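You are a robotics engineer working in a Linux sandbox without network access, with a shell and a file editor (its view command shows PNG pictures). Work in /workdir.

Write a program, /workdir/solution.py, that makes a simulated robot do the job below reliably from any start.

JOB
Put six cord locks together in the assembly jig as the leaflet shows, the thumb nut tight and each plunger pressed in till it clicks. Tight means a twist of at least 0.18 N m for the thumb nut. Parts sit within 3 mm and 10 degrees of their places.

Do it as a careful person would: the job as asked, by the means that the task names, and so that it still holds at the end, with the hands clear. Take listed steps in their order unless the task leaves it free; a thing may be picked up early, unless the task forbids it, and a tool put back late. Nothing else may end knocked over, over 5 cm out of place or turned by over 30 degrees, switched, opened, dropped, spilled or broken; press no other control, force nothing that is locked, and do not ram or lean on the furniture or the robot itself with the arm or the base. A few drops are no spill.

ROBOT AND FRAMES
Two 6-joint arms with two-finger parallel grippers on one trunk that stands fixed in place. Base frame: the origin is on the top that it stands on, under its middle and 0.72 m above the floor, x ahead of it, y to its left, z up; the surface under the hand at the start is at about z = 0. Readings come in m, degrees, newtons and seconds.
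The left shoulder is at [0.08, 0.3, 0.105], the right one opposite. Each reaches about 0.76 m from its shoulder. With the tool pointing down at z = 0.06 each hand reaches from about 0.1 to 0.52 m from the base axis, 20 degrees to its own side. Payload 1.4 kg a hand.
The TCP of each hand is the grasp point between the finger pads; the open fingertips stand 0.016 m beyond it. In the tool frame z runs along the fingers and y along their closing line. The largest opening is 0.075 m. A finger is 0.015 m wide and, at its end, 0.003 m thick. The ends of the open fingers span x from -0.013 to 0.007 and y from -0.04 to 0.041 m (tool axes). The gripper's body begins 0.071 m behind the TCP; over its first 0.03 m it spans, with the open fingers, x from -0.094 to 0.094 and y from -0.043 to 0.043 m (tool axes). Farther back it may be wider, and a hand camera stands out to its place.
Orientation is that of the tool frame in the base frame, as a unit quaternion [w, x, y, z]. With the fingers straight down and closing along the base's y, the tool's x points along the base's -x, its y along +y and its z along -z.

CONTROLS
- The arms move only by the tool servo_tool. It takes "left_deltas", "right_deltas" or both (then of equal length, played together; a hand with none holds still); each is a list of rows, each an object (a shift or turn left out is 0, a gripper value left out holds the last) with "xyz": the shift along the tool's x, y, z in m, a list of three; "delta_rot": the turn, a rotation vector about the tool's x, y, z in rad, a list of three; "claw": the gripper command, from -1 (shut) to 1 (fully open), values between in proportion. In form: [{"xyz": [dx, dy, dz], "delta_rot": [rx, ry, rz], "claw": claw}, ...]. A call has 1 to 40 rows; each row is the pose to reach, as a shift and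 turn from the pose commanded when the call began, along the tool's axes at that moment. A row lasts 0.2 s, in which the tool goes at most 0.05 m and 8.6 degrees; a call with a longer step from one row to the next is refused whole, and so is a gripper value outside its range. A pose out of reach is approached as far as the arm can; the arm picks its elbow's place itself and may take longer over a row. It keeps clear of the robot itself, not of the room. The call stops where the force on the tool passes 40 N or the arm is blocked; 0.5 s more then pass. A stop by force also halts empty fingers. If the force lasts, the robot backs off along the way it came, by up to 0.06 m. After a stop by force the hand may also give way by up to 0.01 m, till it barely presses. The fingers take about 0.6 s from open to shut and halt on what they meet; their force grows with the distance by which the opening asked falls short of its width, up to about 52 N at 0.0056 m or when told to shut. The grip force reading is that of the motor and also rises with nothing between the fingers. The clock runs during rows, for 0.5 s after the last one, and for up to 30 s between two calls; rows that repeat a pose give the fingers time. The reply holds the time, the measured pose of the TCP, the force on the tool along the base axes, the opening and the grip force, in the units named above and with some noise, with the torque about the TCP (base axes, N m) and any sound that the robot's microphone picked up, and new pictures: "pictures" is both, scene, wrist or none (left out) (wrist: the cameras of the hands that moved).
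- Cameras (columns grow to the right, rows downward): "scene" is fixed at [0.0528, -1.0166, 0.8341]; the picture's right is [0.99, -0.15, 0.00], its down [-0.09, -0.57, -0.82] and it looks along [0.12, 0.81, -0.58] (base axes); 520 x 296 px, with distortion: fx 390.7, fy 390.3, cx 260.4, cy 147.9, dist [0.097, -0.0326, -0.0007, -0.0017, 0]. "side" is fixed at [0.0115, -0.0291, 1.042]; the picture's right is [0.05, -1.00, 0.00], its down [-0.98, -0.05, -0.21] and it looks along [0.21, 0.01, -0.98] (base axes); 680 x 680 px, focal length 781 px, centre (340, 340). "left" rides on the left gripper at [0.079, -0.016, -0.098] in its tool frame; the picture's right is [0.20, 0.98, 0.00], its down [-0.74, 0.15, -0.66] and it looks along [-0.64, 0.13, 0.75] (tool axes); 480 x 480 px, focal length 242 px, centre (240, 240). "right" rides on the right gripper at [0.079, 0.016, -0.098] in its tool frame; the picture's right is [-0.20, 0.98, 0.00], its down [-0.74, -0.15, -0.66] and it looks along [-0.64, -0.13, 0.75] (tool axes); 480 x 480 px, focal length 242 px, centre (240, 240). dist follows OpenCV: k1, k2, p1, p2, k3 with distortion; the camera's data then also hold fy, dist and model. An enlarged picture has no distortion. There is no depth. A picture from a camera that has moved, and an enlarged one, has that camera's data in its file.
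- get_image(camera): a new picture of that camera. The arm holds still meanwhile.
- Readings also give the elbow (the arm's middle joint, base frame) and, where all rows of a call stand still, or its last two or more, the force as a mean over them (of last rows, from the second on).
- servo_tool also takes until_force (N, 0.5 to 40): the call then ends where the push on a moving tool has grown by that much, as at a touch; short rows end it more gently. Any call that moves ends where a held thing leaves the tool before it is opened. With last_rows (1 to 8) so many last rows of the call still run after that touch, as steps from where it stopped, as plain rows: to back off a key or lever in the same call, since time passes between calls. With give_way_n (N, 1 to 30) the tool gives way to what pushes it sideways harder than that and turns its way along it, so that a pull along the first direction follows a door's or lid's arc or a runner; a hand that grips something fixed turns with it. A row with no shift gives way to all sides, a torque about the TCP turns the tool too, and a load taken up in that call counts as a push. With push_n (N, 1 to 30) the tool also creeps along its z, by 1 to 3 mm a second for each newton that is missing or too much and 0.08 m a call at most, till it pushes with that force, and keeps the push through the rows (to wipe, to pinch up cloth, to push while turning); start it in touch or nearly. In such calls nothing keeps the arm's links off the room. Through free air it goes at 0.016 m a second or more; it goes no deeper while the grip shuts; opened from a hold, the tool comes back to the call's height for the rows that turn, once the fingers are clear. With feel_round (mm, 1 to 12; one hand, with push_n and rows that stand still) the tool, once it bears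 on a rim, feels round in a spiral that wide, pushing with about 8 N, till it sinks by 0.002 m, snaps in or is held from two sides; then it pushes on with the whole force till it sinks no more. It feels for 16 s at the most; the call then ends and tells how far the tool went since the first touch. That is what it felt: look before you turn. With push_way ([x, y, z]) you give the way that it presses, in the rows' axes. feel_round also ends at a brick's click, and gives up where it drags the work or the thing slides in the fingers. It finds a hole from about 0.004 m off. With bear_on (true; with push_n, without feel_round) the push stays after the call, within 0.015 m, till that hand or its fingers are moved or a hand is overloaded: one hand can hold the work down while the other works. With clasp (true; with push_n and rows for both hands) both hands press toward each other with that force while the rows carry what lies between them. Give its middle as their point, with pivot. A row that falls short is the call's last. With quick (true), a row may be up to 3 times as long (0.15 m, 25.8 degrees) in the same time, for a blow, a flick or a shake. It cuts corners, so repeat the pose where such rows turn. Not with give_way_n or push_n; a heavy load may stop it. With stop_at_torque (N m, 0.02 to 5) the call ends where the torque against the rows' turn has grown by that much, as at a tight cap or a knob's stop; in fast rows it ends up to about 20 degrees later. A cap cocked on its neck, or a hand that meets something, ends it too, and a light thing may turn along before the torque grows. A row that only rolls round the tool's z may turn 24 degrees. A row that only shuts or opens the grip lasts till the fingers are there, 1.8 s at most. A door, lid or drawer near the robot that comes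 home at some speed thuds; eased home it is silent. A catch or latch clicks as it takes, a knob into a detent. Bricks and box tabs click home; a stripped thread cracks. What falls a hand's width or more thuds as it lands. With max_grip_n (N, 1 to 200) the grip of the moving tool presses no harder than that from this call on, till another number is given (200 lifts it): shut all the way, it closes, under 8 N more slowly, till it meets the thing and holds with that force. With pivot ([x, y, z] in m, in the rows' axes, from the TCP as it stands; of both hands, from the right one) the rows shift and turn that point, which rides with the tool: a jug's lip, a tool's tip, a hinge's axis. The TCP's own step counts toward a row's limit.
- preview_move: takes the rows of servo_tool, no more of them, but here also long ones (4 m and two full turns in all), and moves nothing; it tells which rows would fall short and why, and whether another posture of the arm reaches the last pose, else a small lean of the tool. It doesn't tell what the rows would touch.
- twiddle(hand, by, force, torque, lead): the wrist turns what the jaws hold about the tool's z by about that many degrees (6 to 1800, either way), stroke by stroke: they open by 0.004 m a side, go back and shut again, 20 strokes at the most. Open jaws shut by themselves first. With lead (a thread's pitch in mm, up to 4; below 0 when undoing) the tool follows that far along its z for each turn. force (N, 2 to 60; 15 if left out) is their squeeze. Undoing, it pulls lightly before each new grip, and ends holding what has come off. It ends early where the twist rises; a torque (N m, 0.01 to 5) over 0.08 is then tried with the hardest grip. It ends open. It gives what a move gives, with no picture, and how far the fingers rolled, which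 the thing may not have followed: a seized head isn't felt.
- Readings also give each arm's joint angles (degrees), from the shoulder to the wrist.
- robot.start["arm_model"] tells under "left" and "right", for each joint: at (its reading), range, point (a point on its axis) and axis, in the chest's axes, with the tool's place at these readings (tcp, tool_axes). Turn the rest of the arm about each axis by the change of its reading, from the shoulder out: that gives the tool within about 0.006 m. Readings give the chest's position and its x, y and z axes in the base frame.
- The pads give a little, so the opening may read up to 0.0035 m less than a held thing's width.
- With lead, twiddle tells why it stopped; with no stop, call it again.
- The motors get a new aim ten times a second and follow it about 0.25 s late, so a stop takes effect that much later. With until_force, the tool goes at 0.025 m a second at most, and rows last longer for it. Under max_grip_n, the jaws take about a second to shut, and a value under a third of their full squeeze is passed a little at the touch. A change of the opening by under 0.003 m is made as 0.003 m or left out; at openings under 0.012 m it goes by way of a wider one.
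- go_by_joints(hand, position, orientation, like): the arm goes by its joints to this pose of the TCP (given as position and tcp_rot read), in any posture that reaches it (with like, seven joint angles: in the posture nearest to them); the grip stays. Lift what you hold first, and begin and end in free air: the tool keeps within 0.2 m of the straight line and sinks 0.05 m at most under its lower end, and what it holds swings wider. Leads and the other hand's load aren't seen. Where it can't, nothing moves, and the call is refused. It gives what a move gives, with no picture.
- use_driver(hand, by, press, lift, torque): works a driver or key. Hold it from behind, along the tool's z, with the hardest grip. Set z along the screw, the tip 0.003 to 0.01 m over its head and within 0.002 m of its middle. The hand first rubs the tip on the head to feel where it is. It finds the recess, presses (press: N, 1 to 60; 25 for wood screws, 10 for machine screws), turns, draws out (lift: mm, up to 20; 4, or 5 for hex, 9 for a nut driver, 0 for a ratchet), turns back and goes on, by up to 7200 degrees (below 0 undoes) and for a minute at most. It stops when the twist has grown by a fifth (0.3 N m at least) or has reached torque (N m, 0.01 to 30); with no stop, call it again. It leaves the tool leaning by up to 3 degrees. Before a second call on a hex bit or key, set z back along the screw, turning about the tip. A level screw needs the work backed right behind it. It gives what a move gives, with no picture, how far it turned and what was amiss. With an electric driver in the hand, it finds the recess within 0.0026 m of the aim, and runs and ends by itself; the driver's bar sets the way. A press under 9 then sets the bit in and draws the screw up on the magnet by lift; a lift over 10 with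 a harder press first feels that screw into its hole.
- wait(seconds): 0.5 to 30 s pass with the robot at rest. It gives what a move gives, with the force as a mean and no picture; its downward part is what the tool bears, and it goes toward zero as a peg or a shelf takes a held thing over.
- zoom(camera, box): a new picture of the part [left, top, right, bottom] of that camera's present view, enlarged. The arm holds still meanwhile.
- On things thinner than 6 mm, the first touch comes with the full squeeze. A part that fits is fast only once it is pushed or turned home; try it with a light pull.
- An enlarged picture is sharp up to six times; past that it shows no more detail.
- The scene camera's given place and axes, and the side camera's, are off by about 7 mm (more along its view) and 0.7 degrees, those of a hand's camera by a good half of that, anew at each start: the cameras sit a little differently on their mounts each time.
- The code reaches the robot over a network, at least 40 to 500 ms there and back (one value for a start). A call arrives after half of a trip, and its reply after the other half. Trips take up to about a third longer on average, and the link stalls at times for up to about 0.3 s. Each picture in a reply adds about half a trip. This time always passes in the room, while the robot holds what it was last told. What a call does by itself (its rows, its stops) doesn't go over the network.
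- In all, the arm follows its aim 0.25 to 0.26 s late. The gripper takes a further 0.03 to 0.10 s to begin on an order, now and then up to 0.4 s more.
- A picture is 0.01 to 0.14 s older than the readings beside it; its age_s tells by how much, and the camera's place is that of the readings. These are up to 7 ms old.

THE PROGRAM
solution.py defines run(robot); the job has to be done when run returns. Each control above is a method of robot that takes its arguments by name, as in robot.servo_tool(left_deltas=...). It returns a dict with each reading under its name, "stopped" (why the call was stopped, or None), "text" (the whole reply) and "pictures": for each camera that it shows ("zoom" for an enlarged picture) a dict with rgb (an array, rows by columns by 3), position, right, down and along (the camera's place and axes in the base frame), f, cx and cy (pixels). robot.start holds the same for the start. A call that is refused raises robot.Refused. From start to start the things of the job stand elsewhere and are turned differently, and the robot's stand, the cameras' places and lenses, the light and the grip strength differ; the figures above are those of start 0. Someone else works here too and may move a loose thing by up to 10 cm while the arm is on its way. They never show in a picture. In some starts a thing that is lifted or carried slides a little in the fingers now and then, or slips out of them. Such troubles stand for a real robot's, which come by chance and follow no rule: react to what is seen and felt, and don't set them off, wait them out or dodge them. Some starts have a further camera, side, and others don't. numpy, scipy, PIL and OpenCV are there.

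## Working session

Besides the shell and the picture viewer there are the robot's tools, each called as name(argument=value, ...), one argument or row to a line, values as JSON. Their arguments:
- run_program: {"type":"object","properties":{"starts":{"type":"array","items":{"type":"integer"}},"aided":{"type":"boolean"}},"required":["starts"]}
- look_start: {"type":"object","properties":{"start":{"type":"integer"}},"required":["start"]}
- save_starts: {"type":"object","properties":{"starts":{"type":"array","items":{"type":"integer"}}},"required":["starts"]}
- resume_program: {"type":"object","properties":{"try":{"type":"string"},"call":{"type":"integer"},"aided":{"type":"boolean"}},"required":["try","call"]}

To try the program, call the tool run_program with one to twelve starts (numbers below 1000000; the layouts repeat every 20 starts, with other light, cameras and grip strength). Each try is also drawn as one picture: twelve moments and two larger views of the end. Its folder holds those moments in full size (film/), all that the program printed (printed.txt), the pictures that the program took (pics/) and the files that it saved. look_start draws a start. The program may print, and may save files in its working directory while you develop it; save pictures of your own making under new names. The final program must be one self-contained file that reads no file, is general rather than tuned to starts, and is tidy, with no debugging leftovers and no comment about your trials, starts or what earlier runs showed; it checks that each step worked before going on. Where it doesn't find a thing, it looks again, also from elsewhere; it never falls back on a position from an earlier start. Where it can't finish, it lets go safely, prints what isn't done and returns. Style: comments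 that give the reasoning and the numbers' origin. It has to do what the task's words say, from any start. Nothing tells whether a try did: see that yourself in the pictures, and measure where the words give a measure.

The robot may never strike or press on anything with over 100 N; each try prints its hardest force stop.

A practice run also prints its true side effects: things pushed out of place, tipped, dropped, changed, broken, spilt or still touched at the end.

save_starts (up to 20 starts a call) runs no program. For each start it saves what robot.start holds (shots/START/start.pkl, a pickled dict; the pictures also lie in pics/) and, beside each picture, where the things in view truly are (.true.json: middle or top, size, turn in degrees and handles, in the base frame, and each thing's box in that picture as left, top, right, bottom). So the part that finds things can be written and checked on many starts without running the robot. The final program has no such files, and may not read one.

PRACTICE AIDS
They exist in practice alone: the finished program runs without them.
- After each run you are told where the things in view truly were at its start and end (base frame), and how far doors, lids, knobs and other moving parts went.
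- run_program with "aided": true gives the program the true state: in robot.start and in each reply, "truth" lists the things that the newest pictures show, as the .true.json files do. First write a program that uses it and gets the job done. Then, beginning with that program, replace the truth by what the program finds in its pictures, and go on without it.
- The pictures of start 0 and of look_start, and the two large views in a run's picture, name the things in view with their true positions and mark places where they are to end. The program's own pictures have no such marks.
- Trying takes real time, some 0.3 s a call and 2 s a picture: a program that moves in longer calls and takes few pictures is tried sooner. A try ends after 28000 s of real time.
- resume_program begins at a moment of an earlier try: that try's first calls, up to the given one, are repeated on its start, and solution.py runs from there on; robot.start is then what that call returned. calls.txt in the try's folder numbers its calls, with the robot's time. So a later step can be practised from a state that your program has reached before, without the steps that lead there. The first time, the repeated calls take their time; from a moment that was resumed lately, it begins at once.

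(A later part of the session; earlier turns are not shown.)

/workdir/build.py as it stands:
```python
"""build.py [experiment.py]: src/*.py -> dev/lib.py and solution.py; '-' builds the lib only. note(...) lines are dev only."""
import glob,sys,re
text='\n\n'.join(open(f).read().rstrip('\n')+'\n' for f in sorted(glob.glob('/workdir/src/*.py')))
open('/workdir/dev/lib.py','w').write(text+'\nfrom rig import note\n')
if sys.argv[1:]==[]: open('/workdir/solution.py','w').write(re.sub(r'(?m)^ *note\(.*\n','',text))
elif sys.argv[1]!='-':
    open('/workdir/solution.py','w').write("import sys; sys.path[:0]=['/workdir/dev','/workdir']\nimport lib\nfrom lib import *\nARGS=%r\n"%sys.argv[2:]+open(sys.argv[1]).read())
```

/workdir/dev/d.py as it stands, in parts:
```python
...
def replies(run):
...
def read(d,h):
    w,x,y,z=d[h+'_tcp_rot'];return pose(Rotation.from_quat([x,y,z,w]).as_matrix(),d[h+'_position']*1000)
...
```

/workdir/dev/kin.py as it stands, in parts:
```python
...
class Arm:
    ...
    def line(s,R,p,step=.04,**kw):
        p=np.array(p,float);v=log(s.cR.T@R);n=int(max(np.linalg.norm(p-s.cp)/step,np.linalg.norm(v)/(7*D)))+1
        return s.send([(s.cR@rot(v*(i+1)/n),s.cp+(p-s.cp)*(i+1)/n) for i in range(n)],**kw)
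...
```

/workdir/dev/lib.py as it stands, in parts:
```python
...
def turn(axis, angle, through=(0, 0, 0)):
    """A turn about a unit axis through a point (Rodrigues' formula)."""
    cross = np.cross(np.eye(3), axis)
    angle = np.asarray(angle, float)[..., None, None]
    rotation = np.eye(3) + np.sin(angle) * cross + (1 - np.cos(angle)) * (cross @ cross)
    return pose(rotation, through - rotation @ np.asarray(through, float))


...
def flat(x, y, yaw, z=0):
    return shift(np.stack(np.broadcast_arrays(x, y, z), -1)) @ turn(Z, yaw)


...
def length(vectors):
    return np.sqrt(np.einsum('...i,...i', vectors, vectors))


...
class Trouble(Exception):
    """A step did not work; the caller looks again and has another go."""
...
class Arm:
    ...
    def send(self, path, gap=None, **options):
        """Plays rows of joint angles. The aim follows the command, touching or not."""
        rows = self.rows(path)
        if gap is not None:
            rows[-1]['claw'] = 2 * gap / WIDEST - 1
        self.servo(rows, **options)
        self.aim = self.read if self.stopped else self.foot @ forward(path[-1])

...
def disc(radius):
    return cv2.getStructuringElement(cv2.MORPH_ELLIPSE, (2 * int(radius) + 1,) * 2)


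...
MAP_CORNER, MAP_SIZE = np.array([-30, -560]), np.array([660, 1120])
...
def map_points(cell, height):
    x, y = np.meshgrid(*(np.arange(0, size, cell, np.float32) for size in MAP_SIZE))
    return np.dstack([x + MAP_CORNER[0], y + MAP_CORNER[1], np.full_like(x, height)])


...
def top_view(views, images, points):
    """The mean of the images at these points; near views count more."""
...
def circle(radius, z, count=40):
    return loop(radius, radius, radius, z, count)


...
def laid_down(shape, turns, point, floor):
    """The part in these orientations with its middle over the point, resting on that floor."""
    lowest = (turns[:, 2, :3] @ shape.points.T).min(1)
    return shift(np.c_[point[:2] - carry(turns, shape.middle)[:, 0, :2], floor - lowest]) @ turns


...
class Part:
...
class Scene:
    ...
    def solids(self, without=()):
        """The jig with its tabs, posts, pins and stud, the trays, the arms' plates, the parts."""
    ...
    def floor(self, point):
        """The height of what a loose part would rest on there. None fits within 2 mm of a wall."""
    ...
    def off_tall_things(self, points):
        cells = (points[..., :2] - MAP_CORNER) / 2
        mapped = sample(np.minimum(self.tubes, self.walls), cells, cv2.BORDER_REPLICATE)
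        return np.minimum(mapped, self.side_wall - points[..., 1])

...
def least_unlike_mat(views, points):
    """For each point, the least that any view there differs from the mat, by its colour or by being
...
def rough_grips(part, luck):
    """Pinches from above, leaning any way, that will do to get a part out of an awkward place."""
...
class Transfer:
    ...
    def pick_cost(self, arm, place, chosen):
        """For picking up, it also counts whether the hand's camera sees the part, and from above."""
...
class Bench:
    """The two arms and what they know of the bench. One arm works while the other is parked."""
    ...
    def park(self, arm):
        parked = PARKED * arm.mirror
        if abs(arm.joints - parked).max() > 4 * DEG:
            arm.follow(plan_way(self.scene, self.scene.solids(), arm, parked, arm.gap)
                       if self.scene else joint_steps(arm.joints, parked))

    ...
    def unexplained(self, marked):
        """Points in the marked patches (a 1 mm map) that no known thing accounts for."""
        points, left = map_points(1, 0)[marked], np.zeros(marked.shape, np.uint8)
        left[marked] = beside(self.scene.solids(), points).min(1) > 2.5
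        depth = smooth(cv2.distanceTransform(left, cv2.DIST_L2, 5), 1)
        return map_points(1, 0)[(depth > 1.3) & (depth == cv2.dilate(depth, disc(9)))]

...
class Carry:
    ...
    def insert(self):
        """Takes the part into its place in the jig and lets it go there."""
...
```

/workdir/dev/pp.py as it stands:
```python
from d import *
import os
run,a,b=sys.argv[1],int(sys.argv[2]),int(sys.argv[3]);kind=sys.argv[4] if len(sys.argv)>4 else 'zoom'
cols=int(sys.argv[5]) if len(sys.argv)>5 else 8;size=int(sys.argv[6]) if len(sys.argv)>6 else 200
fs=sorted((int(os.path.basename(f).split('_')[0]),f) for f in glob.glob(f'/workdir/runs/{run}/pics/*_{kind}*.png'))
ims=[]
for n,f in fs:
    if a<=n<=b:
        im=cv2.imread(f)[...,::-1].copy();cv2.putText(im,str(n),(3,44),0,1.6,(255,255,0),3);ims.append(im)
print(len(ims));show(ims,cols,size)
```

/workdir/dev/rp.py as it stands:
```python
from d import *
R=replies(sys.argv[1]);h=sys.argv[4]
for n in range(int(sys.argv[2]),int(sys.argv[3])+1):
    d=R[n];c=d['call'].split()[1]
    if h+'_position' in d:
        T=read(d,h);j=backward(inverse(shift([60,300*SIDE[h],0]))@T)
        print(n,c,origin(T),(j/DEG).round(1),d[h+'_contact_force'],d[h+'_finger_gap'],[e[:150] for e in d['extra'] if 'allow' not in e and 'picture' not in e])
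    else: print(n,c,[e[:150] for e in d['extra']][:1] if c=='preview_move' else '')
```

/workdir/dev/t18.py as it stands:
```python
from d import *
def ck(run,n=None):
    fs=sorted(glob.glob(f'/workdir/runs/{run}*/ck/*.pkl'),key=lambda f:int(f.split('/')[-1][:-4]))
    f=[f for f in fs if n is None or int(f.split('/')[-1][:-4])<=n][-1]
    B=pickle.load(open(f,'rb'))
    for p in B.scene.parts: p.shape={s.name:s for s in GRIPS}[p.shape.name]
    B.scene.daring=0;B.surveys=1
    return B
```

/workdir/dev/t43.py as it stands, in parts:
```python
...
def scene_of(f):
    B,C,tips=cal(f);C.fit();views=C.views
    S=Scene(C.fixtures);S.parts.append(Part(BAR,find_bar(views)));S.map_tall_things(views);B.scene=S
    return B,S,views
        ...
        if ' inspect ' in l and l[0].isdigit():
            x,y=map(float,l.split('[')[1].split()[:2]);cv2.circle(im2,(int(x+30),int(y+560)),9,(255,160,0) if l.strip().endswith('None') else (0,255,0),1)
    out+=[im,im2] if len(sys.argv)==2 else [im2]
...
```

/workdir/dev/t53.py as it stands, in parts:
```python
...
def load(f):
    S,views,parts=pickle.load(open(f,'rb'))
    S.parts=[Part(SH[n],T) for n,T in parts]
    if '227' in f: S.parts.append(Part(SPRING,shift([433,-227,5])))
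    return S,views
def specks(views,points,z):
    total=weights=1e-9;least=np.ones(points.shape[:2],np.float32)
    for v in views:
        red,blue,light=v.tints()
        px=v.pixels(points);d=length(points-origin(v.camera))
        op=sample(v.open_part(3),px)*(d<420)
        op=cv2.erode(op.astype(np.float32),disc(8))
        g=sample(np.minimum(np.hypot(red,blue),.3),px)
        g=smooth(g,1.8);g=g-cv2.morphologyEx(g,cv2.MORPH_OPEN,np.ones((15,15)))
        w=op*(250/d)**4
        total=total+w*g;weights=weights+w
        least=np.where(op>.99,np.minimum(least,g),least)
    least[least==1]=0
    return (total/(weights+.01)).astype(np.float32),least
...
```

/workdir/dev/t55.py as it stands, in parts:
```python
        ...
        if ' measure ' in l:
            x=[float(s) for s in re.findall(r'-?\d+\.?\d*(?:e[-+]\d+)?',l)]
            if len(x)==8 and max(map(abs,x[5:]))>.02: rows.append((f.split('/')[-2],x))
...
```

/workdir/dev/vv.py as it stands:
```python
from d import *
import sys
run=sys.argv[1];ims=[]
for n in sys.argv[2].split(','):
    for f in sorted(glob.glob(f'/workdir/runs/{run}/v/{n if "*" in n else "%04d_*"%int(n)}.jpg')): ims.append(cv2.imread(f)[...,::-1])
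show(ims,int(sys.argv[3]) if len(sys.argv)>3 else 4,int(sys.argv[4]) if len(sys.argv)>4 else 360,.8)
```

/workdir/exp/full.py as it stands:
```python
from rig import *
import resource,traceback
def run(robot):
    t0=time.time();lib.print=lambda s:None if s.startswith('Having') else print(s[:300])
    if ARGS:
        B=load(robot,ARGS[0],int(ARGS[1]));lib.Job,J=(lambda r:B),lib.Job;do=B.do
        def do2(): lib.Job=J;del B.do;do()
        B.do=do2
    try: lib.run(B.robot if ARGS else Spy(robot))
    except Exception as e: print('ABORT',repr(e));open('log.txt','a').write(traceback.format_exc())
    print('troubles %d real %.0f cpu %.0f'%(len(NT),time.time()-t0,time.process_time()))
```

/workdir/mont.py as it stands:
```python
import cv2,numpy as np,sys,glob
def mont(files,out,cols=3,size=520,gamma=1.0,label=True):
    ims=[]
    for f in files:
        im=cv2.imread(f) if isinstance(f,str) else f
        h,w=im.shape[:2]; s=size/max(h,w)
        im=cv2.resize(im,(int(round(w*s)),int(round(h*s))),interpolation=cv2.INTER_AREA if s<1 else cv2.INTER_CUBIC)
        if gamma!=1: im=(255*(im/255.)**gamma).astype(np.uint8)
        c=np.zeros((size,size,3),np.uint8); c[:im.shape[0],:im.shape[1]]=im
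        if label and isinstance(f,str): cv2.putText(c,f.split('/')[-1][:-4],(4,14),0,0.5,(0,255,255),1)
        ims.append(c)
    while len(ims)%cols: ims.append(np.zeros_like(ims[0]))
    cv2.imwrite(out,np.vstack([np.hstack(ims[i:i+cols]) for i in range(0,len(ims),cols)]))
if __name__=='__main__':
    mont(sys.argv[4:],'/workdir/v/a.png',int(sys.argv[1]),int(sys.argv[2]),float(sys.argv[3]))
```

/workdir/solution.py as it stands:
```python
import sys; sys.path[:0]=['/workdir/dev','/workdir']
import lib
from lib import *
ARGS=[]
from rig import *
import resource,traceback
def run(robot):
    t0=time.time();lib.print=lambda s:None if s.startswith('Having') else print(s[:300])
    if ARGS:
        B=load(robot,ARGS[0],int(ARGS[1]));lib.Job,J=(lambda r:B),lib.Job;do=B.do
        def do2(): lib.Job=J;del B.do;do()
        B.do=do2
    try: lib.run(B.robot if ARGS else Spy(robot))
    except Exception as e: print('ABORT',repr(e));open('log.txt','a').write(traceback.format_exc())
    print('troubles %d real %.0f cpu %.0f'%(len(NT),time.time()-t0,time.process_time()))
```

```bash
cd /workdir && cat > dev/t62.py <<'EOF'
from t43 import *
lib.note=lambda *a,**k:None
run=sys.argv[1]
B,S,views=scene_of(f'/workdir/runs/{run}/s.pkl')
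x,y=np.meshgrid(np.arange(-100,700,dtype='f'),np.arange(-560,560,dtype='f'));P=np.dstack([x,y,0*x])
im=np.dstack([top_view(views,[v.rgb[...,k] for v in views],P) for k in range(3)]).clip(0,255).astype(np.uint8)
u=least_unlike_mat(views,P+4*Z);im[u>.95]//=3
m=(S.off_tall_things(P)<0).astype(np.uint8);cv2.drawContours(im,cv2.findContours(m,1,1)[0],-1,(255,0,255),1)
luck=np.random.default_rng(0)
class T2(Transfer):
    def __init__(s,scene,arms,part): s.scene,s.arms,s.part,s.luck=scene,arms,part,luck;s.solids,s.grips,scene.daring=scene.solids([part]),GRIPS[part.shape],0
t=time.time()
for px in list(range(-50,60,20))+list(range(490,620,15)):
  for py in range(-440,520,25):
    p=np.array([px,py,0.])
    if S.off_tall_things(p)<7 or length(p)<62: continue
    R=flat(0,0,luck.uniform(0,6))@turn(Y,90*DEG)
    part=Part(SPRING,laid_down(SPRING,R[None],p,S.floor(p))[0]);T=T2(S,B.arms,part);c=(255,0,0)
    for k,d in enumerate((None,0,12)):
        if d is not None: S.daring,T.grips=d,rough_grips(part,luck)
        if any(np.isfinite(T.pick_cost(a,part.place,slice(None))).any() for a in B.arms): c=[(0,255,0),(255,255,0),(255,140,0)][k];break
    cv2.circle(im,(px+100,py+560),4,c,-1)
print(time.time()-t)
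cv2.imwrite('/workdir/v/a.png',im[...,::-1])
EOF
cd dev && python3 t62.py 049_start41227
```

```text
32.07435441017151
```

View /workdir/v/a.png

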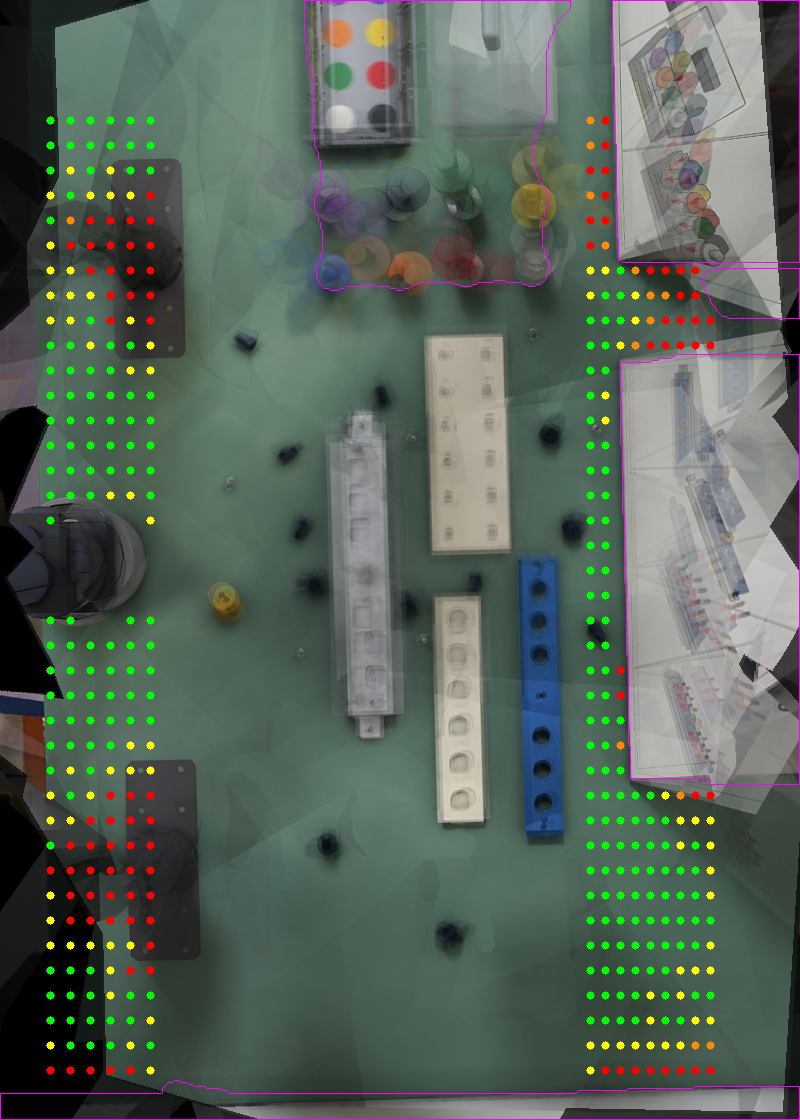

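```bash
cd /workdir/dev && cat pt.py; ls ../runs/048_start41227/pics | tail -1; python3 pt.py 048_start41227 550 -200 10 800 1500 160
```

```text
"""pt.py RUN x y z from to [mm]: crops of all pictures showing a point"""
from d import *
import os,json
run=sys.argv[1];P=np.array(sys.argv[2:5],float)/1000;a,b=int(sys.argv[5]),int(sys.argv[6]);mm=float(sys.argv[7]) if len(sys.argv)>7 else 50
fs=sorted((int(os.path.basename(f).split('_')[0]),f) for f in glob.glob(f'/workdir/runs/{run}/pics/*.png'))
ims=[]
for n,f in fs:
    if a<=n<=b:
        c=json.load(open(f[:-3]+'json'));d=P-c['position'];z=d@c['along']
        if z<.03 or length(d)>.3: continue
        u,v=c['f']*(d@c['right'])/z+c['cx'],c['f']*(d@c['down'])/z+c['cy']
        if not(0<u<480 and 0<v<480): continue
        s=int(c['f']*mm/1000/z)
        im=cv2.resize(cv2.getRectSubPix(cv2.imread(f)[...,::-1].copy(),(s,s),(u,v)),(480,480),interpolation=2)
        cv2.putText(im,str(n),(3,44),0,1.6,(255,255,0),3);ims.append(im)
k=max(1,-(-len(ims)//40));print(len(ims));show(ims[::k],*((10,160) if len(ims)>12 else (4,360)))
999_zoom.png
24
```

View /workdir/v/a.png

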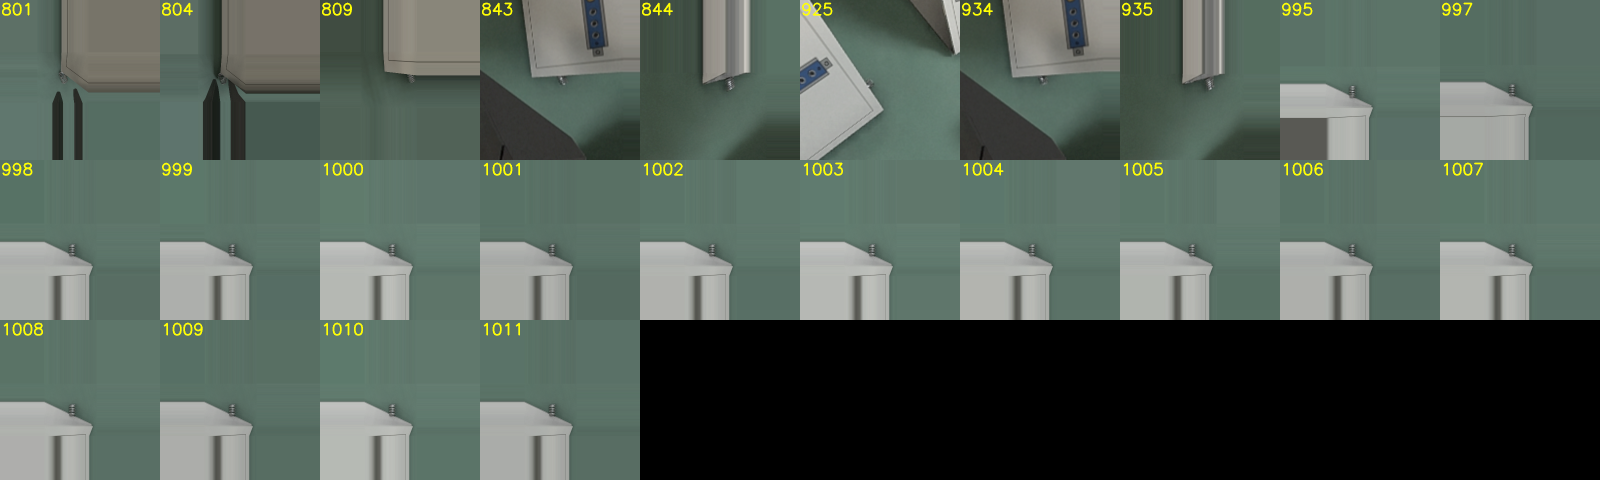

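```bash
cd /workdir/dev && python3 pp.py 048_start41227 797 812 zoom 6 260; cp ../v/a.png ../v/b.png;  python3 pp.py 048_start41227 842 935 zoom 12 130
```

```text
4
24
```

View /workdir/v/b.png

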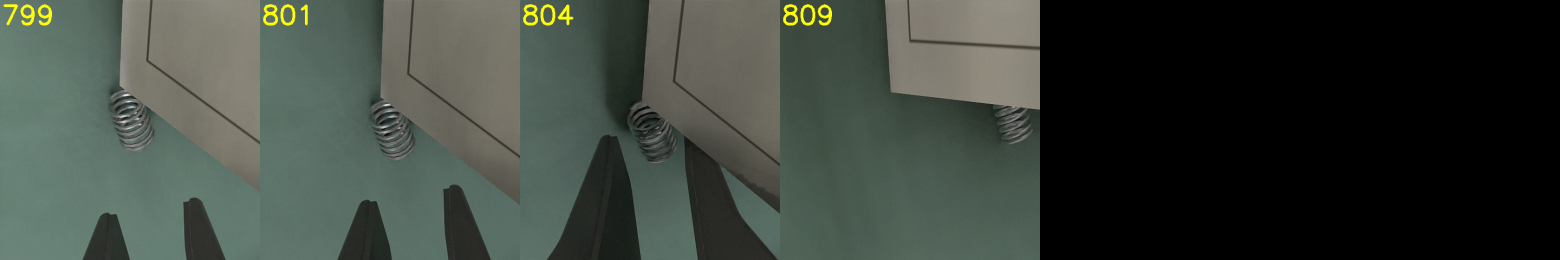

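```bash
cd /workdir && W=150 ./lg 049_start41227 449 530; W=150 ./lg 049_start30106 455 535
```

```text
449 bar 1.00 [-0.59 -0.48 -0.15 -0.06 -0.49 -0.98]
449 move thumb nut [125.65 44.66 8. ] 3.11 left True [-0. -0. 1.]
453 track 0.98 0.61 [0.33 -0.42 0.03]
455 lag [1.28 -0.48 -1.28]
457 lag [1.05 -0.78 -0.66]
458 track 0.98 0.68 [0.95 0.52 0.06]
458 down [-0.7 -0.2 -0.69]
461 lag [1.13 -1.35 0.64]
463 hold 24.30 0.84 [-0.49 0.36 -0.05] [-0. -0.05 0. ]
464 lag [0.53 -0.38 1.04]
465 lag [0.95 -0.56 0.17]
466 line [-1.09 0.32 1.18] [0.04 -0.16 -0.07]
467 lag [0.76 -1.12 -0.29]
468 line [0.31 0.65 0.55] [-0.15 0.01 -0.06]
469 lag [0.5 -1.35 0.46]
470 line [0.46 0.58 -0.52] [-0.13 0.02 -0.03]
471 lag [0.36 -1.64 0.75]
472 line [0.36 0.59 -0.53] [-0.13 0.02 -0.03]
473 lag [0.27 -1.44 0.33]
474 line [0.81 0.16 0.33] [-0.16 -0.01 0.02]
475 lag [-0.23 -1.23 0.19]
476 line [0.68 0.05 0.14] [0.03 0.22 0.02]
477 lag [0.08 0.27 0.32]
478 line [0.96 -0.72 -0.27] [0.13 -0.03 0.04]
480 hold 24.30 0.74 [0.02 -0.02 0. ] [-0.01 -0.06 0. ]
480 at [0.38 1.49 3.98] 14.20
481 lag [1.12 -0.98 1.93]
482 lag [1.56 -1.03 2.13]
486 lag [1.4 -0.07 -1.3 ]
489 lag [0.38 -0.74 0.31]
493 measure 0.05 [-0.02 -1.1 7.33] [0. -0. -0.]
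495 inspect [126.21 44.89 10.73] 0.00 ('thumb nut', ([123.61, 44.28, 8. ]), (0.0), np.float64(0.53))
495 TROUBLE the thumb nut doesn't go in
495 move thumb nut [123.61 44.28 8. ] 3.49 left True [0. -0. 1.]
498 track 0.98 0.68 [1.93 0.13 0.09]
499 lag [0.66 -0.34 0.04]
500 track 0.98 0.67 [-0.18 0.12 -0.02]
501 lag [0.58 0.47 -0.53]
502 lag [1.08 1.07 -0.51]
503 track 0.97 0.63 [0.01 -0.03 0. ]
503 down [-0.56 -0.52 -0.01]
505 lag [1.57 0.1 1. ]
507 hold 24.30 0.78 [-0.14 0.24 -0.02] [-0.01 -0.04 0. ]
508 lag [0.31 -0.11 -0.51]
509 lag [0.51 -0.63 -0.11]
510 line [-0.05 1.51 -0.33] [0.1 0.07 -0.03]
511 lag [-0.04 -0.37 0.53]
512 line [0.72 -0.45 -0.38] [0.06 0.12 0.16]
513 lag [-0.04 -0.51 1.12]
514 line [0.18 0.19 -1.11] [0.18 0.13 0.2 ]
516 hold 24.60 0.80 [0.01 0. 0. ] [-0.01 -0.06 -0. ]
516 at [-0.36 -0.37 -0.26] 1.10
518 lag [0.4 -0.66 1.12]
521 measure 0.73 [0.08 -0.28 1.93] [-0. -0. 0.]
524 lag [1.09 -0.18 -0.9 ]
528 stroke 0.08 24.60 False
529 stroke 0.07 24.60 False
455 lag [0.09 -0.39 0.13]
456 lag [-0.43 -0.42 -0.13]
457 line [0.7 0.35 0.07] [-0.13 -0.08 -0.25]
458 lag [-0.14 -0.58 0.3 ]
459 line [-0.41 0.66 -0.21] [-0.07 -0.11 0.07]
460 lag [-0.04 0.1 -0.28]
461 line [0.24 -0.42 0.44] [-0.31 -0.07 0.23]
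462 at [-0.38 -0.14 -0.25] 4.20
464 lag [0.02 0.05 0.64]
467 bar 0.99 [-0.99 -0.15 0.87 0.32 -0.17 -0.94]
467 move thumb nut [143.32 -46.01 8. ] 3.01 left True [0. 0. 1.]
470 track 0.94 0.67 [0.19 -0.31 -0.01]
471 lag [0.94 -0.3 -1.21]
472 track 0.95 0.63 [-0.42 0.19 -0.01]
473 lag [1.12 -0.02 -1.32]
474 lag [0.98 -0.1 -0.92]
475 track 0.94 0.74 [0.15 0.26 0.02]
475 down [-0. -0.15 -0.4 ]
477 lag [0.67 -0.04 0.29]
480 hold 24.60 0.81 [-0.64 0.4 -0.05] [-0.02 -0.01 0. ]
481 lag [-0.02 -0.32 -1.52]
482 lag [-0.34 -0.47 -0.84]
483 line [0.15 -0. -0.37] [-0.03 -0.01 -0.08]
485 hold 24.50 0.49 [0.03 0.06 0. ] [0. -0.02 0. ]
485 at [-0.29 1.83 3.03] 12.50
486 lag [0.02 -0.84 0.08]
487 lag [-0.5 -1.53 -0.1 ]
490 lag [-0.99 0.16 -0.38]
492 lag [-1.09 -0.28 1.73]
496 measure 0.00 [-4.28 -0.25 -4.18] [0. 0. 0.]
499 inspect [143.94 -45.45 10.66] 0.00 ('thumb nut', ([143.59, -45.63, 8. ]), (0.0), np.float64(0.59))
499 TROUBLE the thumb nut doesn't go in
499 move thumb nut [143.59 -45.63 8. ] 3.36 left True [-0. 0. 1.]
504 track 0.95 0.69 [0.52 0.39 0.04]
505 lag [0.99 -0.21 0.05]
506 track 0.96 0.72 [0.03 -0.04 0. ]
507 lag [0.66 -0.66 0.2 ]
508 lag [0.51 -0.36 0.76]
509 track 0.97 0.74 [0.78 0.12 0.06]
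509 down [-0.64 -0.39 -0.6 ]
511 lag [0.3 -0.2 2.37]
514 hold 24.80 0.82 [-0.11 0.29 -0.01] [-0.02 -0.01 -0. ]
515 lag [0.29 0.18 -0.88]
516 lag [0.08 0.44 -1.16]
517 line [0.38 -0.14 0.4 ] [-0.17 -0.15 -0.06]
519 hold 24.80 0.80 [0.21 -0.09 0.02] [-0.02 -0.01 -0. ]
519 at [-0.61 -0.28 -1.5 ] -0.90
521 lag [0.74 0.17 0.77]
524 measure 0.69 [0.22 -0.11 1.06] [-0. -0. -0.]
527 lag [-0.94 -0.09 -1.51]
530 lag [0.16 0.51 -0.01]
532 stroke 0.06 24.80 False
533 stroke 0.07 24.80 False
```

```bash
cd /workdir && cat > dev/t63.py <<'EOF'
from d import *
import re
num=lambda s:[float(x) for x in re.findall(r'-?\d+\.?\d*(?:e[-+]\d+)?',s)]
for f in sorted(glob.glob('/workdir/runs/04[2-9]*/log.txt')+glob.glob('/workdir/runs/05*/log.txt')):
    run=f.split('/')[-2];on=False;R=None
    for l in open(f):
        if ' move ' in l: on='thumb nut' in l and 'True' in l;hand='left' if 'left' in l else 'right';holds=[]
        if not on: continue
        if ' hold ' in l: holds.append(num(l))
        if ' line ' in l: line=num(l)
        if ' at ' in l:
            a=num(l);R=R or replies(run);T=read(R[int(line[0])-1],hand)
            ok=length(np.array(a[1:3]))<2 and a[3]+a[4]/3<3.5
            M=T[:2,:2].T
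            print(run[:3],run[9:],hand[0],'ok ' if ok else 'BAD','toolx',T[:2,0].round(1),'hold',np.array(holds[0][3:5]),'line',M@line[1:3],'at',M@a[1:3],a[3:],holds[-1][2])
EOF
cd dev; python3 t63.py | sort -k4,4 -k3,3
```

```text
042 225 l BAD toolx [0. 1.] hold [-0.5   0.36] line [0.04 0.32] at [1.41 0.34] [3.62, 10.1] 0.67
044 227 l BAD toolx [-0.  1.] hold [-0.7   0.41] line [ 0.45 -1.04] at [ 0.14 -0.77] [3.89, 10.4] 0.72
049 30106 l BAD toolx [0. 1.] hold [-0.64  0.4 ] line [0.01 0.15] at [ 1.81 -0.37] [3.03, 12.5] 0.49
049 41227 l BAD toolx [-0.  1.] hold [-0.49  0.36] line [-0.75  0.94] at [1.48 0.43] [3.98, 14.2] 0.74
042 225 l ok  toolx [0. 1.] hold [0.99 0.19] line [-0.02  0.18] at [0.2  0.61] [-0.92, -0.1] 0.82
044 222 l ok  toolx [0. 1.] hold [0.69 0.1 ] line [0.2  0.15] at [0.48 0.61] [-0.62, -0.1] 0.76
044 224 l ok  toolx [-0.  1.] hold [-0.6  0.3] line [ 0.37 -0.28] at [-0.52 -0.04] [-1.57, 1.4] 0.81
044 227 l ok  toolx [-0.  1.] hold [0.47 0.29] line [ 0.33 -0.5 ] at [-0.14  0.5 ] [-1.6, -1.6] 0.77
044 229 l ok  toolx [0. 1.] hold [-0.85  0.08] line [-0.48  0.21] at [ 0.23 -0.31] [-0.79, 1.8] 0.83
044 230 l ok  toolx [-0.1  1. ] hold [0.19 0.18] line [0.27 0.2 ] at [-0.93 -0.47] [-1.41, 3.6] 0.81
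047 226 l ok  toolx [0.1 1. ] hold [0.24 0.32] line [-0.09  0.26] at [0.3  0.67] [-0.58, 1.4] 0.77
047 227 l ok  toolx [-0.  1.] hold [-0.39  0.28] line [ 0.93 -0.01] at [-0.66  0.19] [0.03, 0.3] 0.82
047 242 l ok  toolx [0. 1.] hold [-0.33  0.33] line [0.57 0.29] at [-0.69  0.17] [-0.25, 2.5] 0.71
047 244 l ok  toolx [-0.  1.] hold [0.32 0.27] line [-0.17  0.11] at [0.53 0.29] [-1.06, 1.3] 0.86
047 245 l ok  toolx [0. 1.] hold [-0.26  0.28] line [ 0.59 -0.12] at [-0.43  0.21] [-1.54, -0.9] 0.88
047 249 l ok  toolx [0. 1.] hold [0.08 0.16] line [ 0.42 -0.07] at [0.94 0.32] [-0.73, 4.7] 0.76
049 30106 l ok  toolx [0. 1.] hold [-0.11  0.29] line [-0.12  0.39] at [-0.31 -0.6 ] [-1.5, -0.9] 0.8
049 41227 l ok  toolx [-0.  1.] hold [-0.14  0.24] line [0.18 0.19] at [-0.36 -0.37] [-0.26, 1.1] 0.8
042 220 r ok  toolx [ 0. -1.] hold [ 0.06 -0.1 ] line [0.59 0.03] at [ 0.4  -1.15] [-0.55, 4.4] 0.8
042 221 r ok  toolx [ 0. -1.] hold [ 0.21 -0.08] line [ 0.13 -0.17] at [ 0.63 -0.34] [-0.4, 1.8] 0.77
042 223 r ok  toolx [-0. -1.] hold [ 0.03 -0.17] line [0.09 0.36] at [ 0.01 -0.43] [-0.2, 0.6] 0.82
042 231 r ok  toolx [-0. -1.] hold [ 0.94 -0.17] line [0.34 0.33] at [ 0.24 -0.73] [-0.52, 2.9] 0.83
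042 232 r ok  toolx [ 0.1 -1. ] hold [-0.24  0.25] line [-0.08  0.26] at [0.49 0.35] [0.23, 6.8] 0.73
042 236 r ok  toolx [-0. -1.] hold [ 0.12 -0.22] line [ 0.48 -0.12] at [-0.98 -0.11] [1.25, 3.5] 0.83
044 228 r ok  toolx [-0. -1.] hold [ 0.16 -0.21] line [ 0.59 -0.03] at [-0.3  -0.19] [-0.9, -1.1] 0.79
044 233 r ok  toolx [-0. -1.] hold [0.45 0.3 ] line [ 0.4  -0.19] at [ 1.44 -0.18] [1.24, 6.3] 0.62
044 234 r ok  toolx [ 0. -1.] hold [ 0.43 -0.25] line [-0.14 -0.01] at [-0.7   0.12] [-1.69, 0.7] 0.78
044 235 r ok  toolx [-0. -1.] hold [0.23 0.13] line [ 0.48 -0.24] at [ 1.78 -0.81] [1.34, 4.2] 0.65
044 237 r ok  toolx [-0. -1.] hold [ 0.44 -0.25] line [-0.31 -0.12] at [-0.62  0.22] [-0.43, 0.3] 0.76
044 238 r ok  toolx [ 0. -1.] hold [-0.   -0.07] line [0.12 0.3 ] at [ 0.76 -0.42] [-0.4, 2.1] 0.83
047 239 r ok  toolx [-0. -1.] hold [-0.37 -0.29] line [-0.02 -0.34] at [-0.89  0.27] [-1.01, 0.0] 0.74
047 240 r ok  toolx [ 0. -1.] hold [-0.37 -0.22] line [ 0.35 -0.05] at [-0.35 -1.01] [0.02, 0.8] 0.71
047 241 r ok  toolx [ 0.1 -1. ] hold [ 0.29 -0.16] line [-0.08 -0.3 ] at [-0.25  0.07] [-0.15, 4.7] 0.77
047 243 r ok  toolx [-0. -1.] hold [ 0.16 -0.25] line [0.37 0.01] at [ 0.49 -0.75] [0.65, 1.6] 0.79
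047 248 r ok  toolx [-0. -1.] hold [ 0.35 -0.28] line [-0.45 -0.13] at [ 1.09 -1.28] [-0.51, 0.2] 0.62
047 254 r ok  toolx [ 0. -1.] hold [ 0.34 -0.21] line [0.04 0.43] at [-0.53 -0.01] [0.14, 0.0] 0.8
049 63471 r ok  toolx [-0. -1.] hold [-0.3  -0.14] line [-0.13 -0.36] at [-0.35  0.29] [0.11, 2.5] 0.73
049 85613 r ok  toolx [-0. -1.] hold [-0.4   0.05] line [-0.36  0.21] at [ 1.31 -0.23] [0.83, 5.8] 0.68
```

```bash
cd /workdir && cat > /tmp/e2.py <<'EOF'
import sys; sys.path.insert(0,'dev'); from ed import sub,cut
sub('f_','np.array([-30, -560]), np.array([660, 1120])','np.array([-70, -560]), np.array([700, 1120])')
sub('d_','''                self.send(came[abs(came - aimed).max(1).argmin()::-1])
''','''                self.send(came[abs(came[1:] - aimed).max(1).argmin()::-1])
''')
sub('j_','''    raise Trouble(f'the {arm.hand} arm has no clear way')''','''    arm.refused, arm.bumps = [], []     # they may be what hems it in
    raise Trouble(f'the {arm.hand} arm has no clear way')''')
sub('m_','''    for arm in job.arms:
        with suppress(Trouble):
            job.park(arm)''','''    for arm in job.arms * 4:    # an arm that is held up tries another way
        with suppress(Trouble):
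            job.park(arm)''')
sub('k_','''        unlike = least_unlike_mat(views, points) * (length(points) > 58) * (points[..., 0] > 10)
''','''        x, y = points[..., 0], points[..., 1]
        unlike = least_unlike_mat(views, points)
        # The bench ends just behind the mast, so what runs off the near side of the map is the floor.
        beyond = np.logical_and.accumulate((unlike > .05) & (x < 10), axis=1)
        unlike *= (cv2.dilate(beyond.astype(np.uint8), disc(5)) == 0) & (length(points) > 58)
''')
sub('k_','''        x, y = points[..., 0], points[..., 1]
        likely''','''        likely''')
sub('j_','for daring in (0, 6, 12, 12):','for daring in (0, 6, 12, 18):')
sub('i_','np.minimum(self.daring, .6 * radius)','np.minimum(self.daring, np.maximum(.6 * radius, self.daring / 3))')
EOF
python3 /tmp/e2.py && python3 build.py - && grep -n "def disc" -A4 src/*.py && cat > dev/t64.py <<'EOF'
from t53 import *
ims=[]
for f in sorted(glob.glob('/workdir/sc/*.pkl')):
    S,views=load(f);points=map_points(1,4);x,y=points[...,0],points[...,1]
    unlike=least_unlike_mat(views,points);raw=unlike.copy()
    beyond = np.logical_and.accumulate((unlike > .05) & (x < 10), axis=1)
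    unlike *= (cv2.dilate(beyond.astype(np.uint8), disc(5)) == 0) & (length(points) > 58)
    unlike[unlike>.95]=0
    B=Bench.__new__(Bench);B.scene=S
    likely=(abs(abs(y)-300)>125)&(y<S.side_wall-3)
    n=[len(B.unexplained(m&(x<10)&k)) for k in (likely,y<S.side_wall-3) for m in (unlike>.085,specks(unlike)>(.035 if k is likely else .018))]
    print(f[-7:-4],n,end=' | ')
    ims.append(np.dstack([raw*1500,unlike*1500,unlike*1500])[:,:100].clip(0,255).astype(np.uint8))
cv2.imwrite('/workdir/v/a.png',np.hstack(ims[::3])[...,::-1])
EOF
cd dev; python3 t64.py
```

```text
src/e_view.py:29:def disc(radius):
src/e_view.py-30-    return cv2.getStructuringElement(cv2.MORPH_ELLIPSE, (2 * int(radius) + 1,) * 2)
src/e_view.py-31-
src/e_view.py-32-
src/e_view.py-33-def sample(image, pixels, border=cv2.BORDER_CONSTANT):Traceback (most recent call last):
  File "/workdir/dev/t64.py", line 11, in <module>
    n=[len(B.unexplained(m&(x<10)&k)) for k in (likely,y<S.side_wall-3) for m in (unlike>.085,specks(unlike)>(.035 if k is likely else .018))]
                                                                                              ~~~~~~^^^^^^^^
TypeError: specks() missing 2 required positional arguments: 'points' and 'z'
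```

View /workdir/v/a.png

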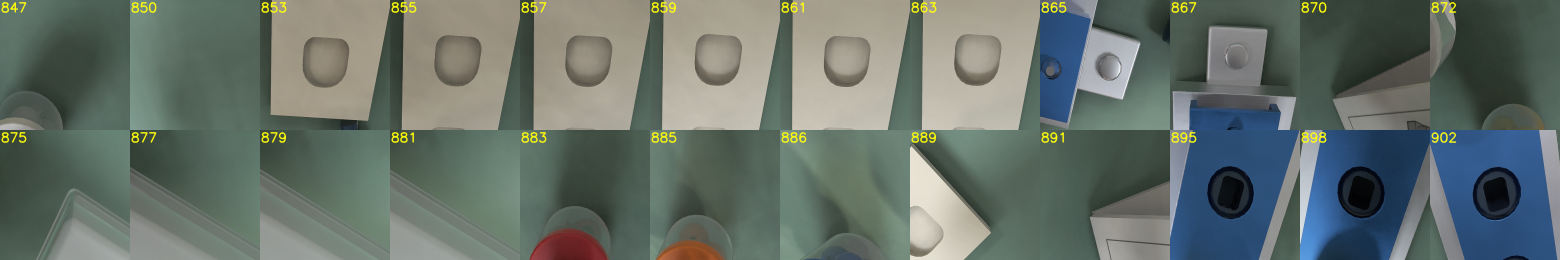

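```bash
cd /workdir/dev && python3 - <<'EOF'
s=open('t53.py').read()
s=s[:s.index('def specks')].replace("    return S,views","    pad(S);S.daring=0\n    return S,views")
open('t53.py','w').write(s)
open('d.py','a').write('''
def pad(S):
    k=MAP_SIZE[0]//2-S.walls.shape[1]
    S.walls,S.tubes=(np.pad(F,((0,0),(k,0)),'edge') for F in (S.walls,S.tubes))
''')
s=open('t18.py').read().replace("B.scene.daring=0;","pad(B.scene);B.scene.daring=0;");open('t18.py','w').write(s)
s=open('t43.py').read().replace("int(x+30)","int(x+70)");open('t43.py','w').write(s)
EOF
python3 t64.py
```

```text
203 [0, 1, 1, 8] | 201 [0, 1, 10, 10] | 202 [1, 1, 2, 4] | 204 [0, 1, 1, 7] | 205 [0, 2, 0, 4] | 206 [2, 2, 2, 18] | 207 [1, 2, 2, 6] | 208 [0, 1, 0, 6] | 209 [1, 3, 1, 5] | 210 [1, 1, 2, 6] | 211 [0, 0, 12, 8] | 212 [2, 3, 3, 7] | 213 [0, 1, 0, 2] | 214 [2, 1, 3, 6] | 215 [2, 2, 2, 5] | 216 [0, 1, 0, 5] | 217 [0, 2, 1, 5] | 218 [3, 3, 4, 15] | 219 [1, 2, 4, 10] | 220 [2, 2, 3, 10] | 221 [0, 2, 20, 10] | 223 [0, 0, 0, 5] | 225 [0, 1, 0, 5] | 231 [0, 0, 27, 6] | 232 [3, 2, 4, 9] | 236 [1, 2, 2, 5] | 222 [1, 2, 2, 5] | 224 [1, 2, 3, 9] | 226 [0, 1, 2, 9] | 227 [1, 2, 2, 6] | 228 [0, 2, 0, 2] | 229 [0, 2, 0, 3] | 230 [0, 1, 2, 3] | 233 [0, 1, 1, 4] | 234 [0, 2, 1, 3] | 235 [2, 3, 2, 8] | 237 [1, 2, 1, 10] | 238 [6, 2, 7, 3] | 
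```

View /workdir/v/a.png

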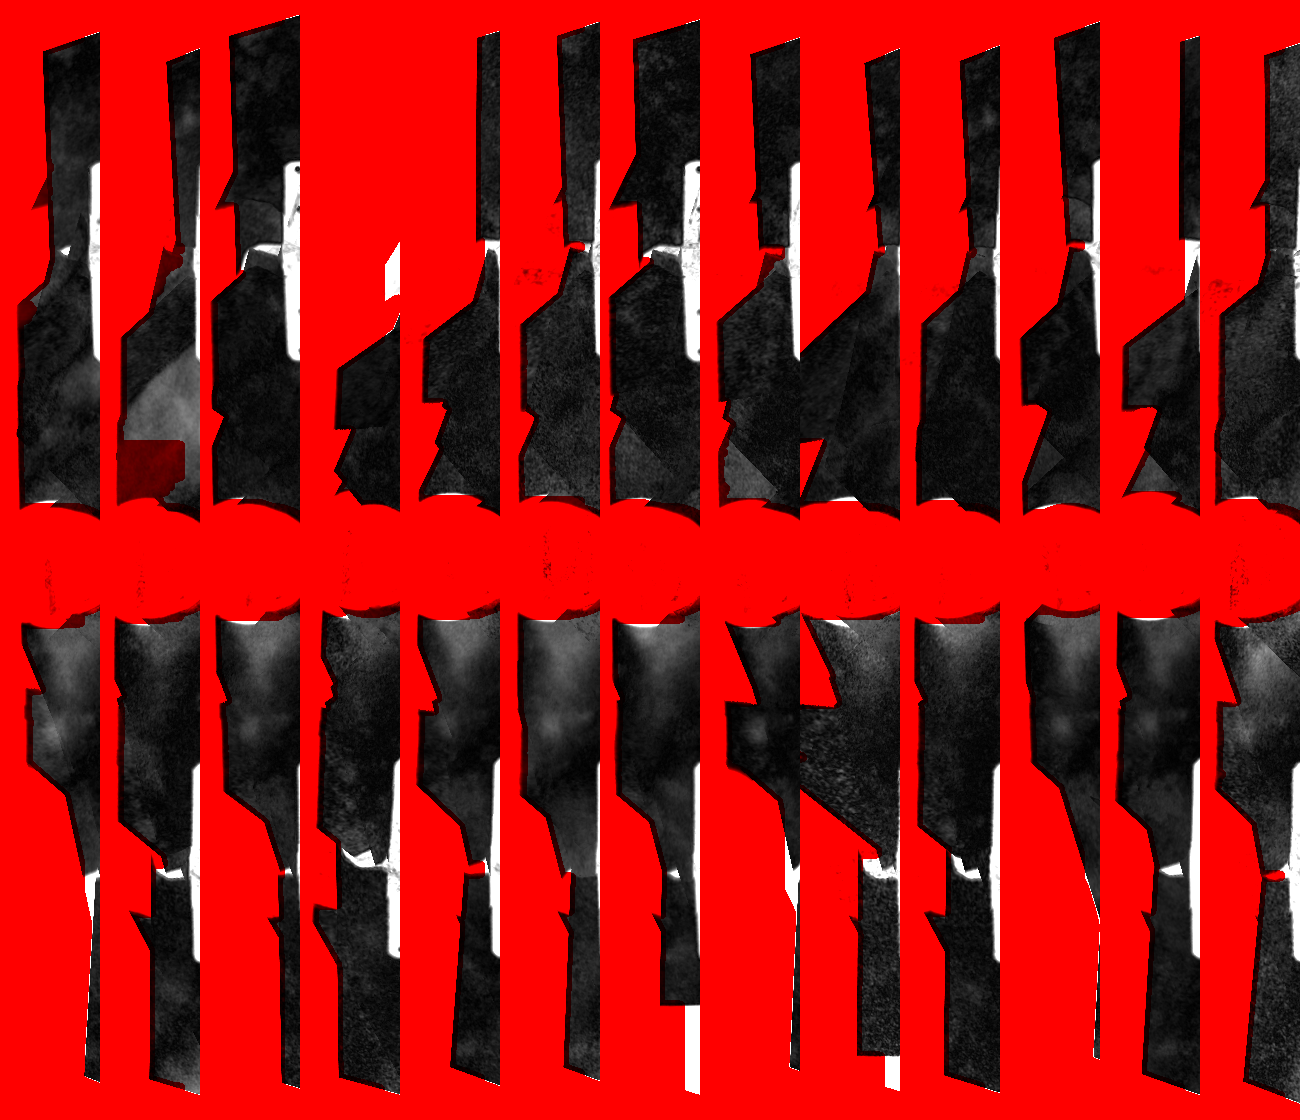

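```bash
cd /workdir && cat > /tmp/e3.py <<'EOF'
import sys; sys.path.insert(0,'dev'); from ed import sub,cut
sub('k_','''        likely = everywhere | (x < 540) & ((x > 118) | (abs(abs(y) - 300) > 125))   # off the arms' plates
''','''        off_plates = (x > 118) | (abs(abs(y) - 300) > 125)
        likely = everywhere | (x > 10) & (x < 540) & off_plates
''')
EOF
python3 /tmp/e3.py && python3 build.py exp/full.py && rm -rf runs/02[0-9]_*/pics runs/03[0-9]_*/pics && du -sh runs; W=150 ./lg 049_start41227 165 213;  W=150 ./lg 049_start63471 570 598
```

```text
25G	runs
165 measure 0.88 [-0.4 -0.21 0.81] [-0.69 -0.32 -1.06]
165 move ball [306.63 46.24 10.2 ] 12.05 left True [-0. -0. 1.]
168 track 0.83 0.87 [2.15 -0.8 0.09]
169 lag [1.1 -0.12 -0.57]
170 track 0.83 0.83 [-0.24 0.02 -0.01]
171 lag [0.84 -0.08 0.05]
172 lag [0.68 -0.14 0.16]
173 track 0.83 0.88 [-0.28 -0.22 -0.03]
173 down [0.39 0.37 -0.07]
175 lag [0.19 0.07 0.56]
177 hold 19.80 0.70 [-0.9 0.28 -0.08] [0.38 1.52 0.34]
178 lag [-0.67 1.13 -0.39]
179 lag [-0.44 0.45 0.11]
180 line [-1. 0.58 -0.29] [0.07 0.03 -0.02]
181 lag [-0.96 0.62 -0.5 ]
182 line [1.01 0.37 0.37] [0.04 -0.05 0.21]
183 lag [-0.47 0.34 -0.38]
184 line [-0.18 0.41 0.15] [0.09 0.03 0.09]
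186 hold 19.80 0.81 [-0.35 -0.14 -0.02] [0.8 -2.2 0.38]
186 at [-0.08 1.09 -0.61] -0.90
188 lag [-0.43 -0.97 0.92]
192 measure 0.31 [2.04 0.53 -0.34] [-2.81 -0.51 -1.4 ]
196 measure 0.47 [0.34 1. 1.86] [2.67 6.82 1.03]
213 rolled [268.07 89.89 20.82] 39.95 None
213 inspect [267.77 89.99 21.59] 9 ('ball', ([268.19, 89.94, 20.97]), (39.0), np.float64(0.7))
213 TROUBLE the ball hasn't stayed as it was put
213 move ball [268.19 89.94 20.97] 12.37 left False [0.14 -0.63 0.77]
571 track 0.94 0.70 [1.89 -4.7 0.13]
572 lag [0.44 -0.46 -1.19]
573 track 0.94 0.70 [0.26 0.23 -0.02]
574 lag [0.54 0.25 -0.31]
575 lag [1.74 -0.19 1.67]
576 lag [0.73 -0.19 -0.24]
577 lag [0.41 -0.4 -0.2 ]
578 track 0.93 0.70 [0.48 1.93 -0.12]
579 lag [0.44 0.74 -0.46]
580 track 0.93 0.70 [0.87 0.01 -0.05]
581 lag [0.74 0.81 0.42]
582 track 0.93 0.70 [-0.43 -0.01 0.03]
582 down [0.14 0. -0.86]
584 lag [-5.38 4.83 -0.77]
590 socket -0.02
592 socket -0.03
596 socket -0.03
598 inspect [478.38 -2.09 28.59] 0.00 ('spring', ([481.69, -6.22, 3.5 ]), (89.0), 0.7)
598 TROUBLE something is in the way of the left hand
598 move spring [481.69 -6.22 3.5 ] 30.08 right False [-1. 0. 0.]
```

```bash
cd /workdir/dev && python3 vv.py 049_start41227 '177,186,192,196,213*' 6 260; python3 rp.py 049_start63471 568 588 left;  grep -E "^5[67][0-9] move" ../runs/049_start63471/log.txt; python3 rp.py 049_start41227 183 190 left
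```

```text
568 servo_tool [267.7 329.3 192.6] [  8.1 -19.8  15.1 -15.1  -0.2  -0.4] [-1.  -0.7 -1.9] 0.0191 []
569 servo_tool [445.2 210.7 172.9] [-18.8  22.6 -23.4 -11.    0.4 -60.3] [-1.4  0.8 -0.7] 0.0191 []
570 servo_tool [483.1 -12.1  53.6] [ -41.2   57.1  -53.2   -8.2    0.9 -111.1] [ 9.2 -7.9  0.9] 0.0191 []
571 zoom 
572 servo_tool [486.1 -17.2  51.6] [ -41.4   58.5  -55.2   -8.2    0.9 -111. ] [-4.9  5.  -1.9] 0.0191 []
573 zoom 
574 servo_tool [486.7 -18.4  34. ] [ -41.6   59.   -52.1  -11.3    1.3 -110.3] [-7.3  6.4 -0.8] 0.0191 []
575 servo_tool [485.6 -17.3  30.4] [ -41.5   58.7  -50.7  -12.1    1.2 -110.4] [ 4.2 -4.4  0.6] 0.0191 []
576 servo_tool [487.2 -17.5  33.3] [ -41.3   58.2  -50.4  -12.4    0.9 -111. ] [-5.   4.8 -2.4] 0.0191 []
577 servo_tool [487.3 -17.4  32.8] [ -41.3   58.1  -50.3  -12.6    0.9 -111. ] [ 1.1 -2.1  0.7] 0.0191 []
578 zoom 
579 servo_tool [487.3 -16.9  32.5] [ -41.3   58.3  -50.5  -12.4    0.8 -110.6] [-7.1  6.  -0.5] 0.0191 []
580 zoom 
581 servo_tool [487.9 -15.8  31.3] [ -41.3   58.6  -50.8  -12.2    1.3 -110.6] [-4.9  4.9 -0.9] 0.0191 []
582 zoom 
583 servo_tool [487.9 -15.6  32.4] [ -41.2   57.8  -49.4  -13.1    1.2 -110.9] [ 5.3 -4.7  4. ] 0.0062 []
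584 servo_tool [494.  -19.2  55.6] [ -41.1   60.1  -58.9   -7.4    1.4 -111.1] [ 3.3 -3.4  0.4] 0.0062 []
585 servo_tool [491.9 -17.5  53.5] [ -41.1   59.6  -57.6   -7.7    1.2 -111. ] [ 4.8 -3.4  0.5] 0.0191 []
586 servo_tool [410.4 232.1 276.3] [-17.4   8.5 -27.4  -7.4   1.3 -55.3] [ 3.9 -1.8  4.6] 0.0191 []
587 servo_tool [269.7 330.5 194. ] [  8.5 -19.6  14.6 -15.2  -0.5  -0.6] [-0.5  0.4 -0.2] 0.0191 []
588 servo_tool [269.7 330.5 194. ] [  8.5 -19.6  14.6 -15.2  -0.5  -0.6] [-0.6 -0.1  1. ] 0.0191 []
567 move spring [468.83   4.58   5.  ] 7.61 left True [0. 0. 1.]
183 servo_tool [273.8  99.4  43.5] [-35.7   9.3  23.  -30.8   2.   84.3] [-2.   1.5 -0.6] 0.0198 []
184 get_image 
185 servo_tool [273.5  99.9  33.7] [-35.7   9.9  24.8 -33.1   1.9  84.3] [-0.8 -0.7 -1.5] 0.0198 []
186 zoom 
187 servo_tool [273.4  99.7  33.2] [-35.7   9.8  25.  -33.4   2.   84.3] [ 1.2  0.5 -0.5] 0.0339 []
188 servo_tool [273.4 101.1  53.9] [-35.5   8.3  21.8 -28.6   1.9  84.2] [-0.5  1.4 -2. ] 0.0339 []
189 servo_tool [249.2 109.9  60.8] [-42.8  10.9  17.5 -27.4   1.3  19.3] [-3.3  3.9 -1.5] 0.0339 []
190 servo_tool [271.8 101.4  61.5] [-48.8  14.2  13.4 -26.    0.2 -39.3] [-1.4  2.8 -0.4] 0.0369 []
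```

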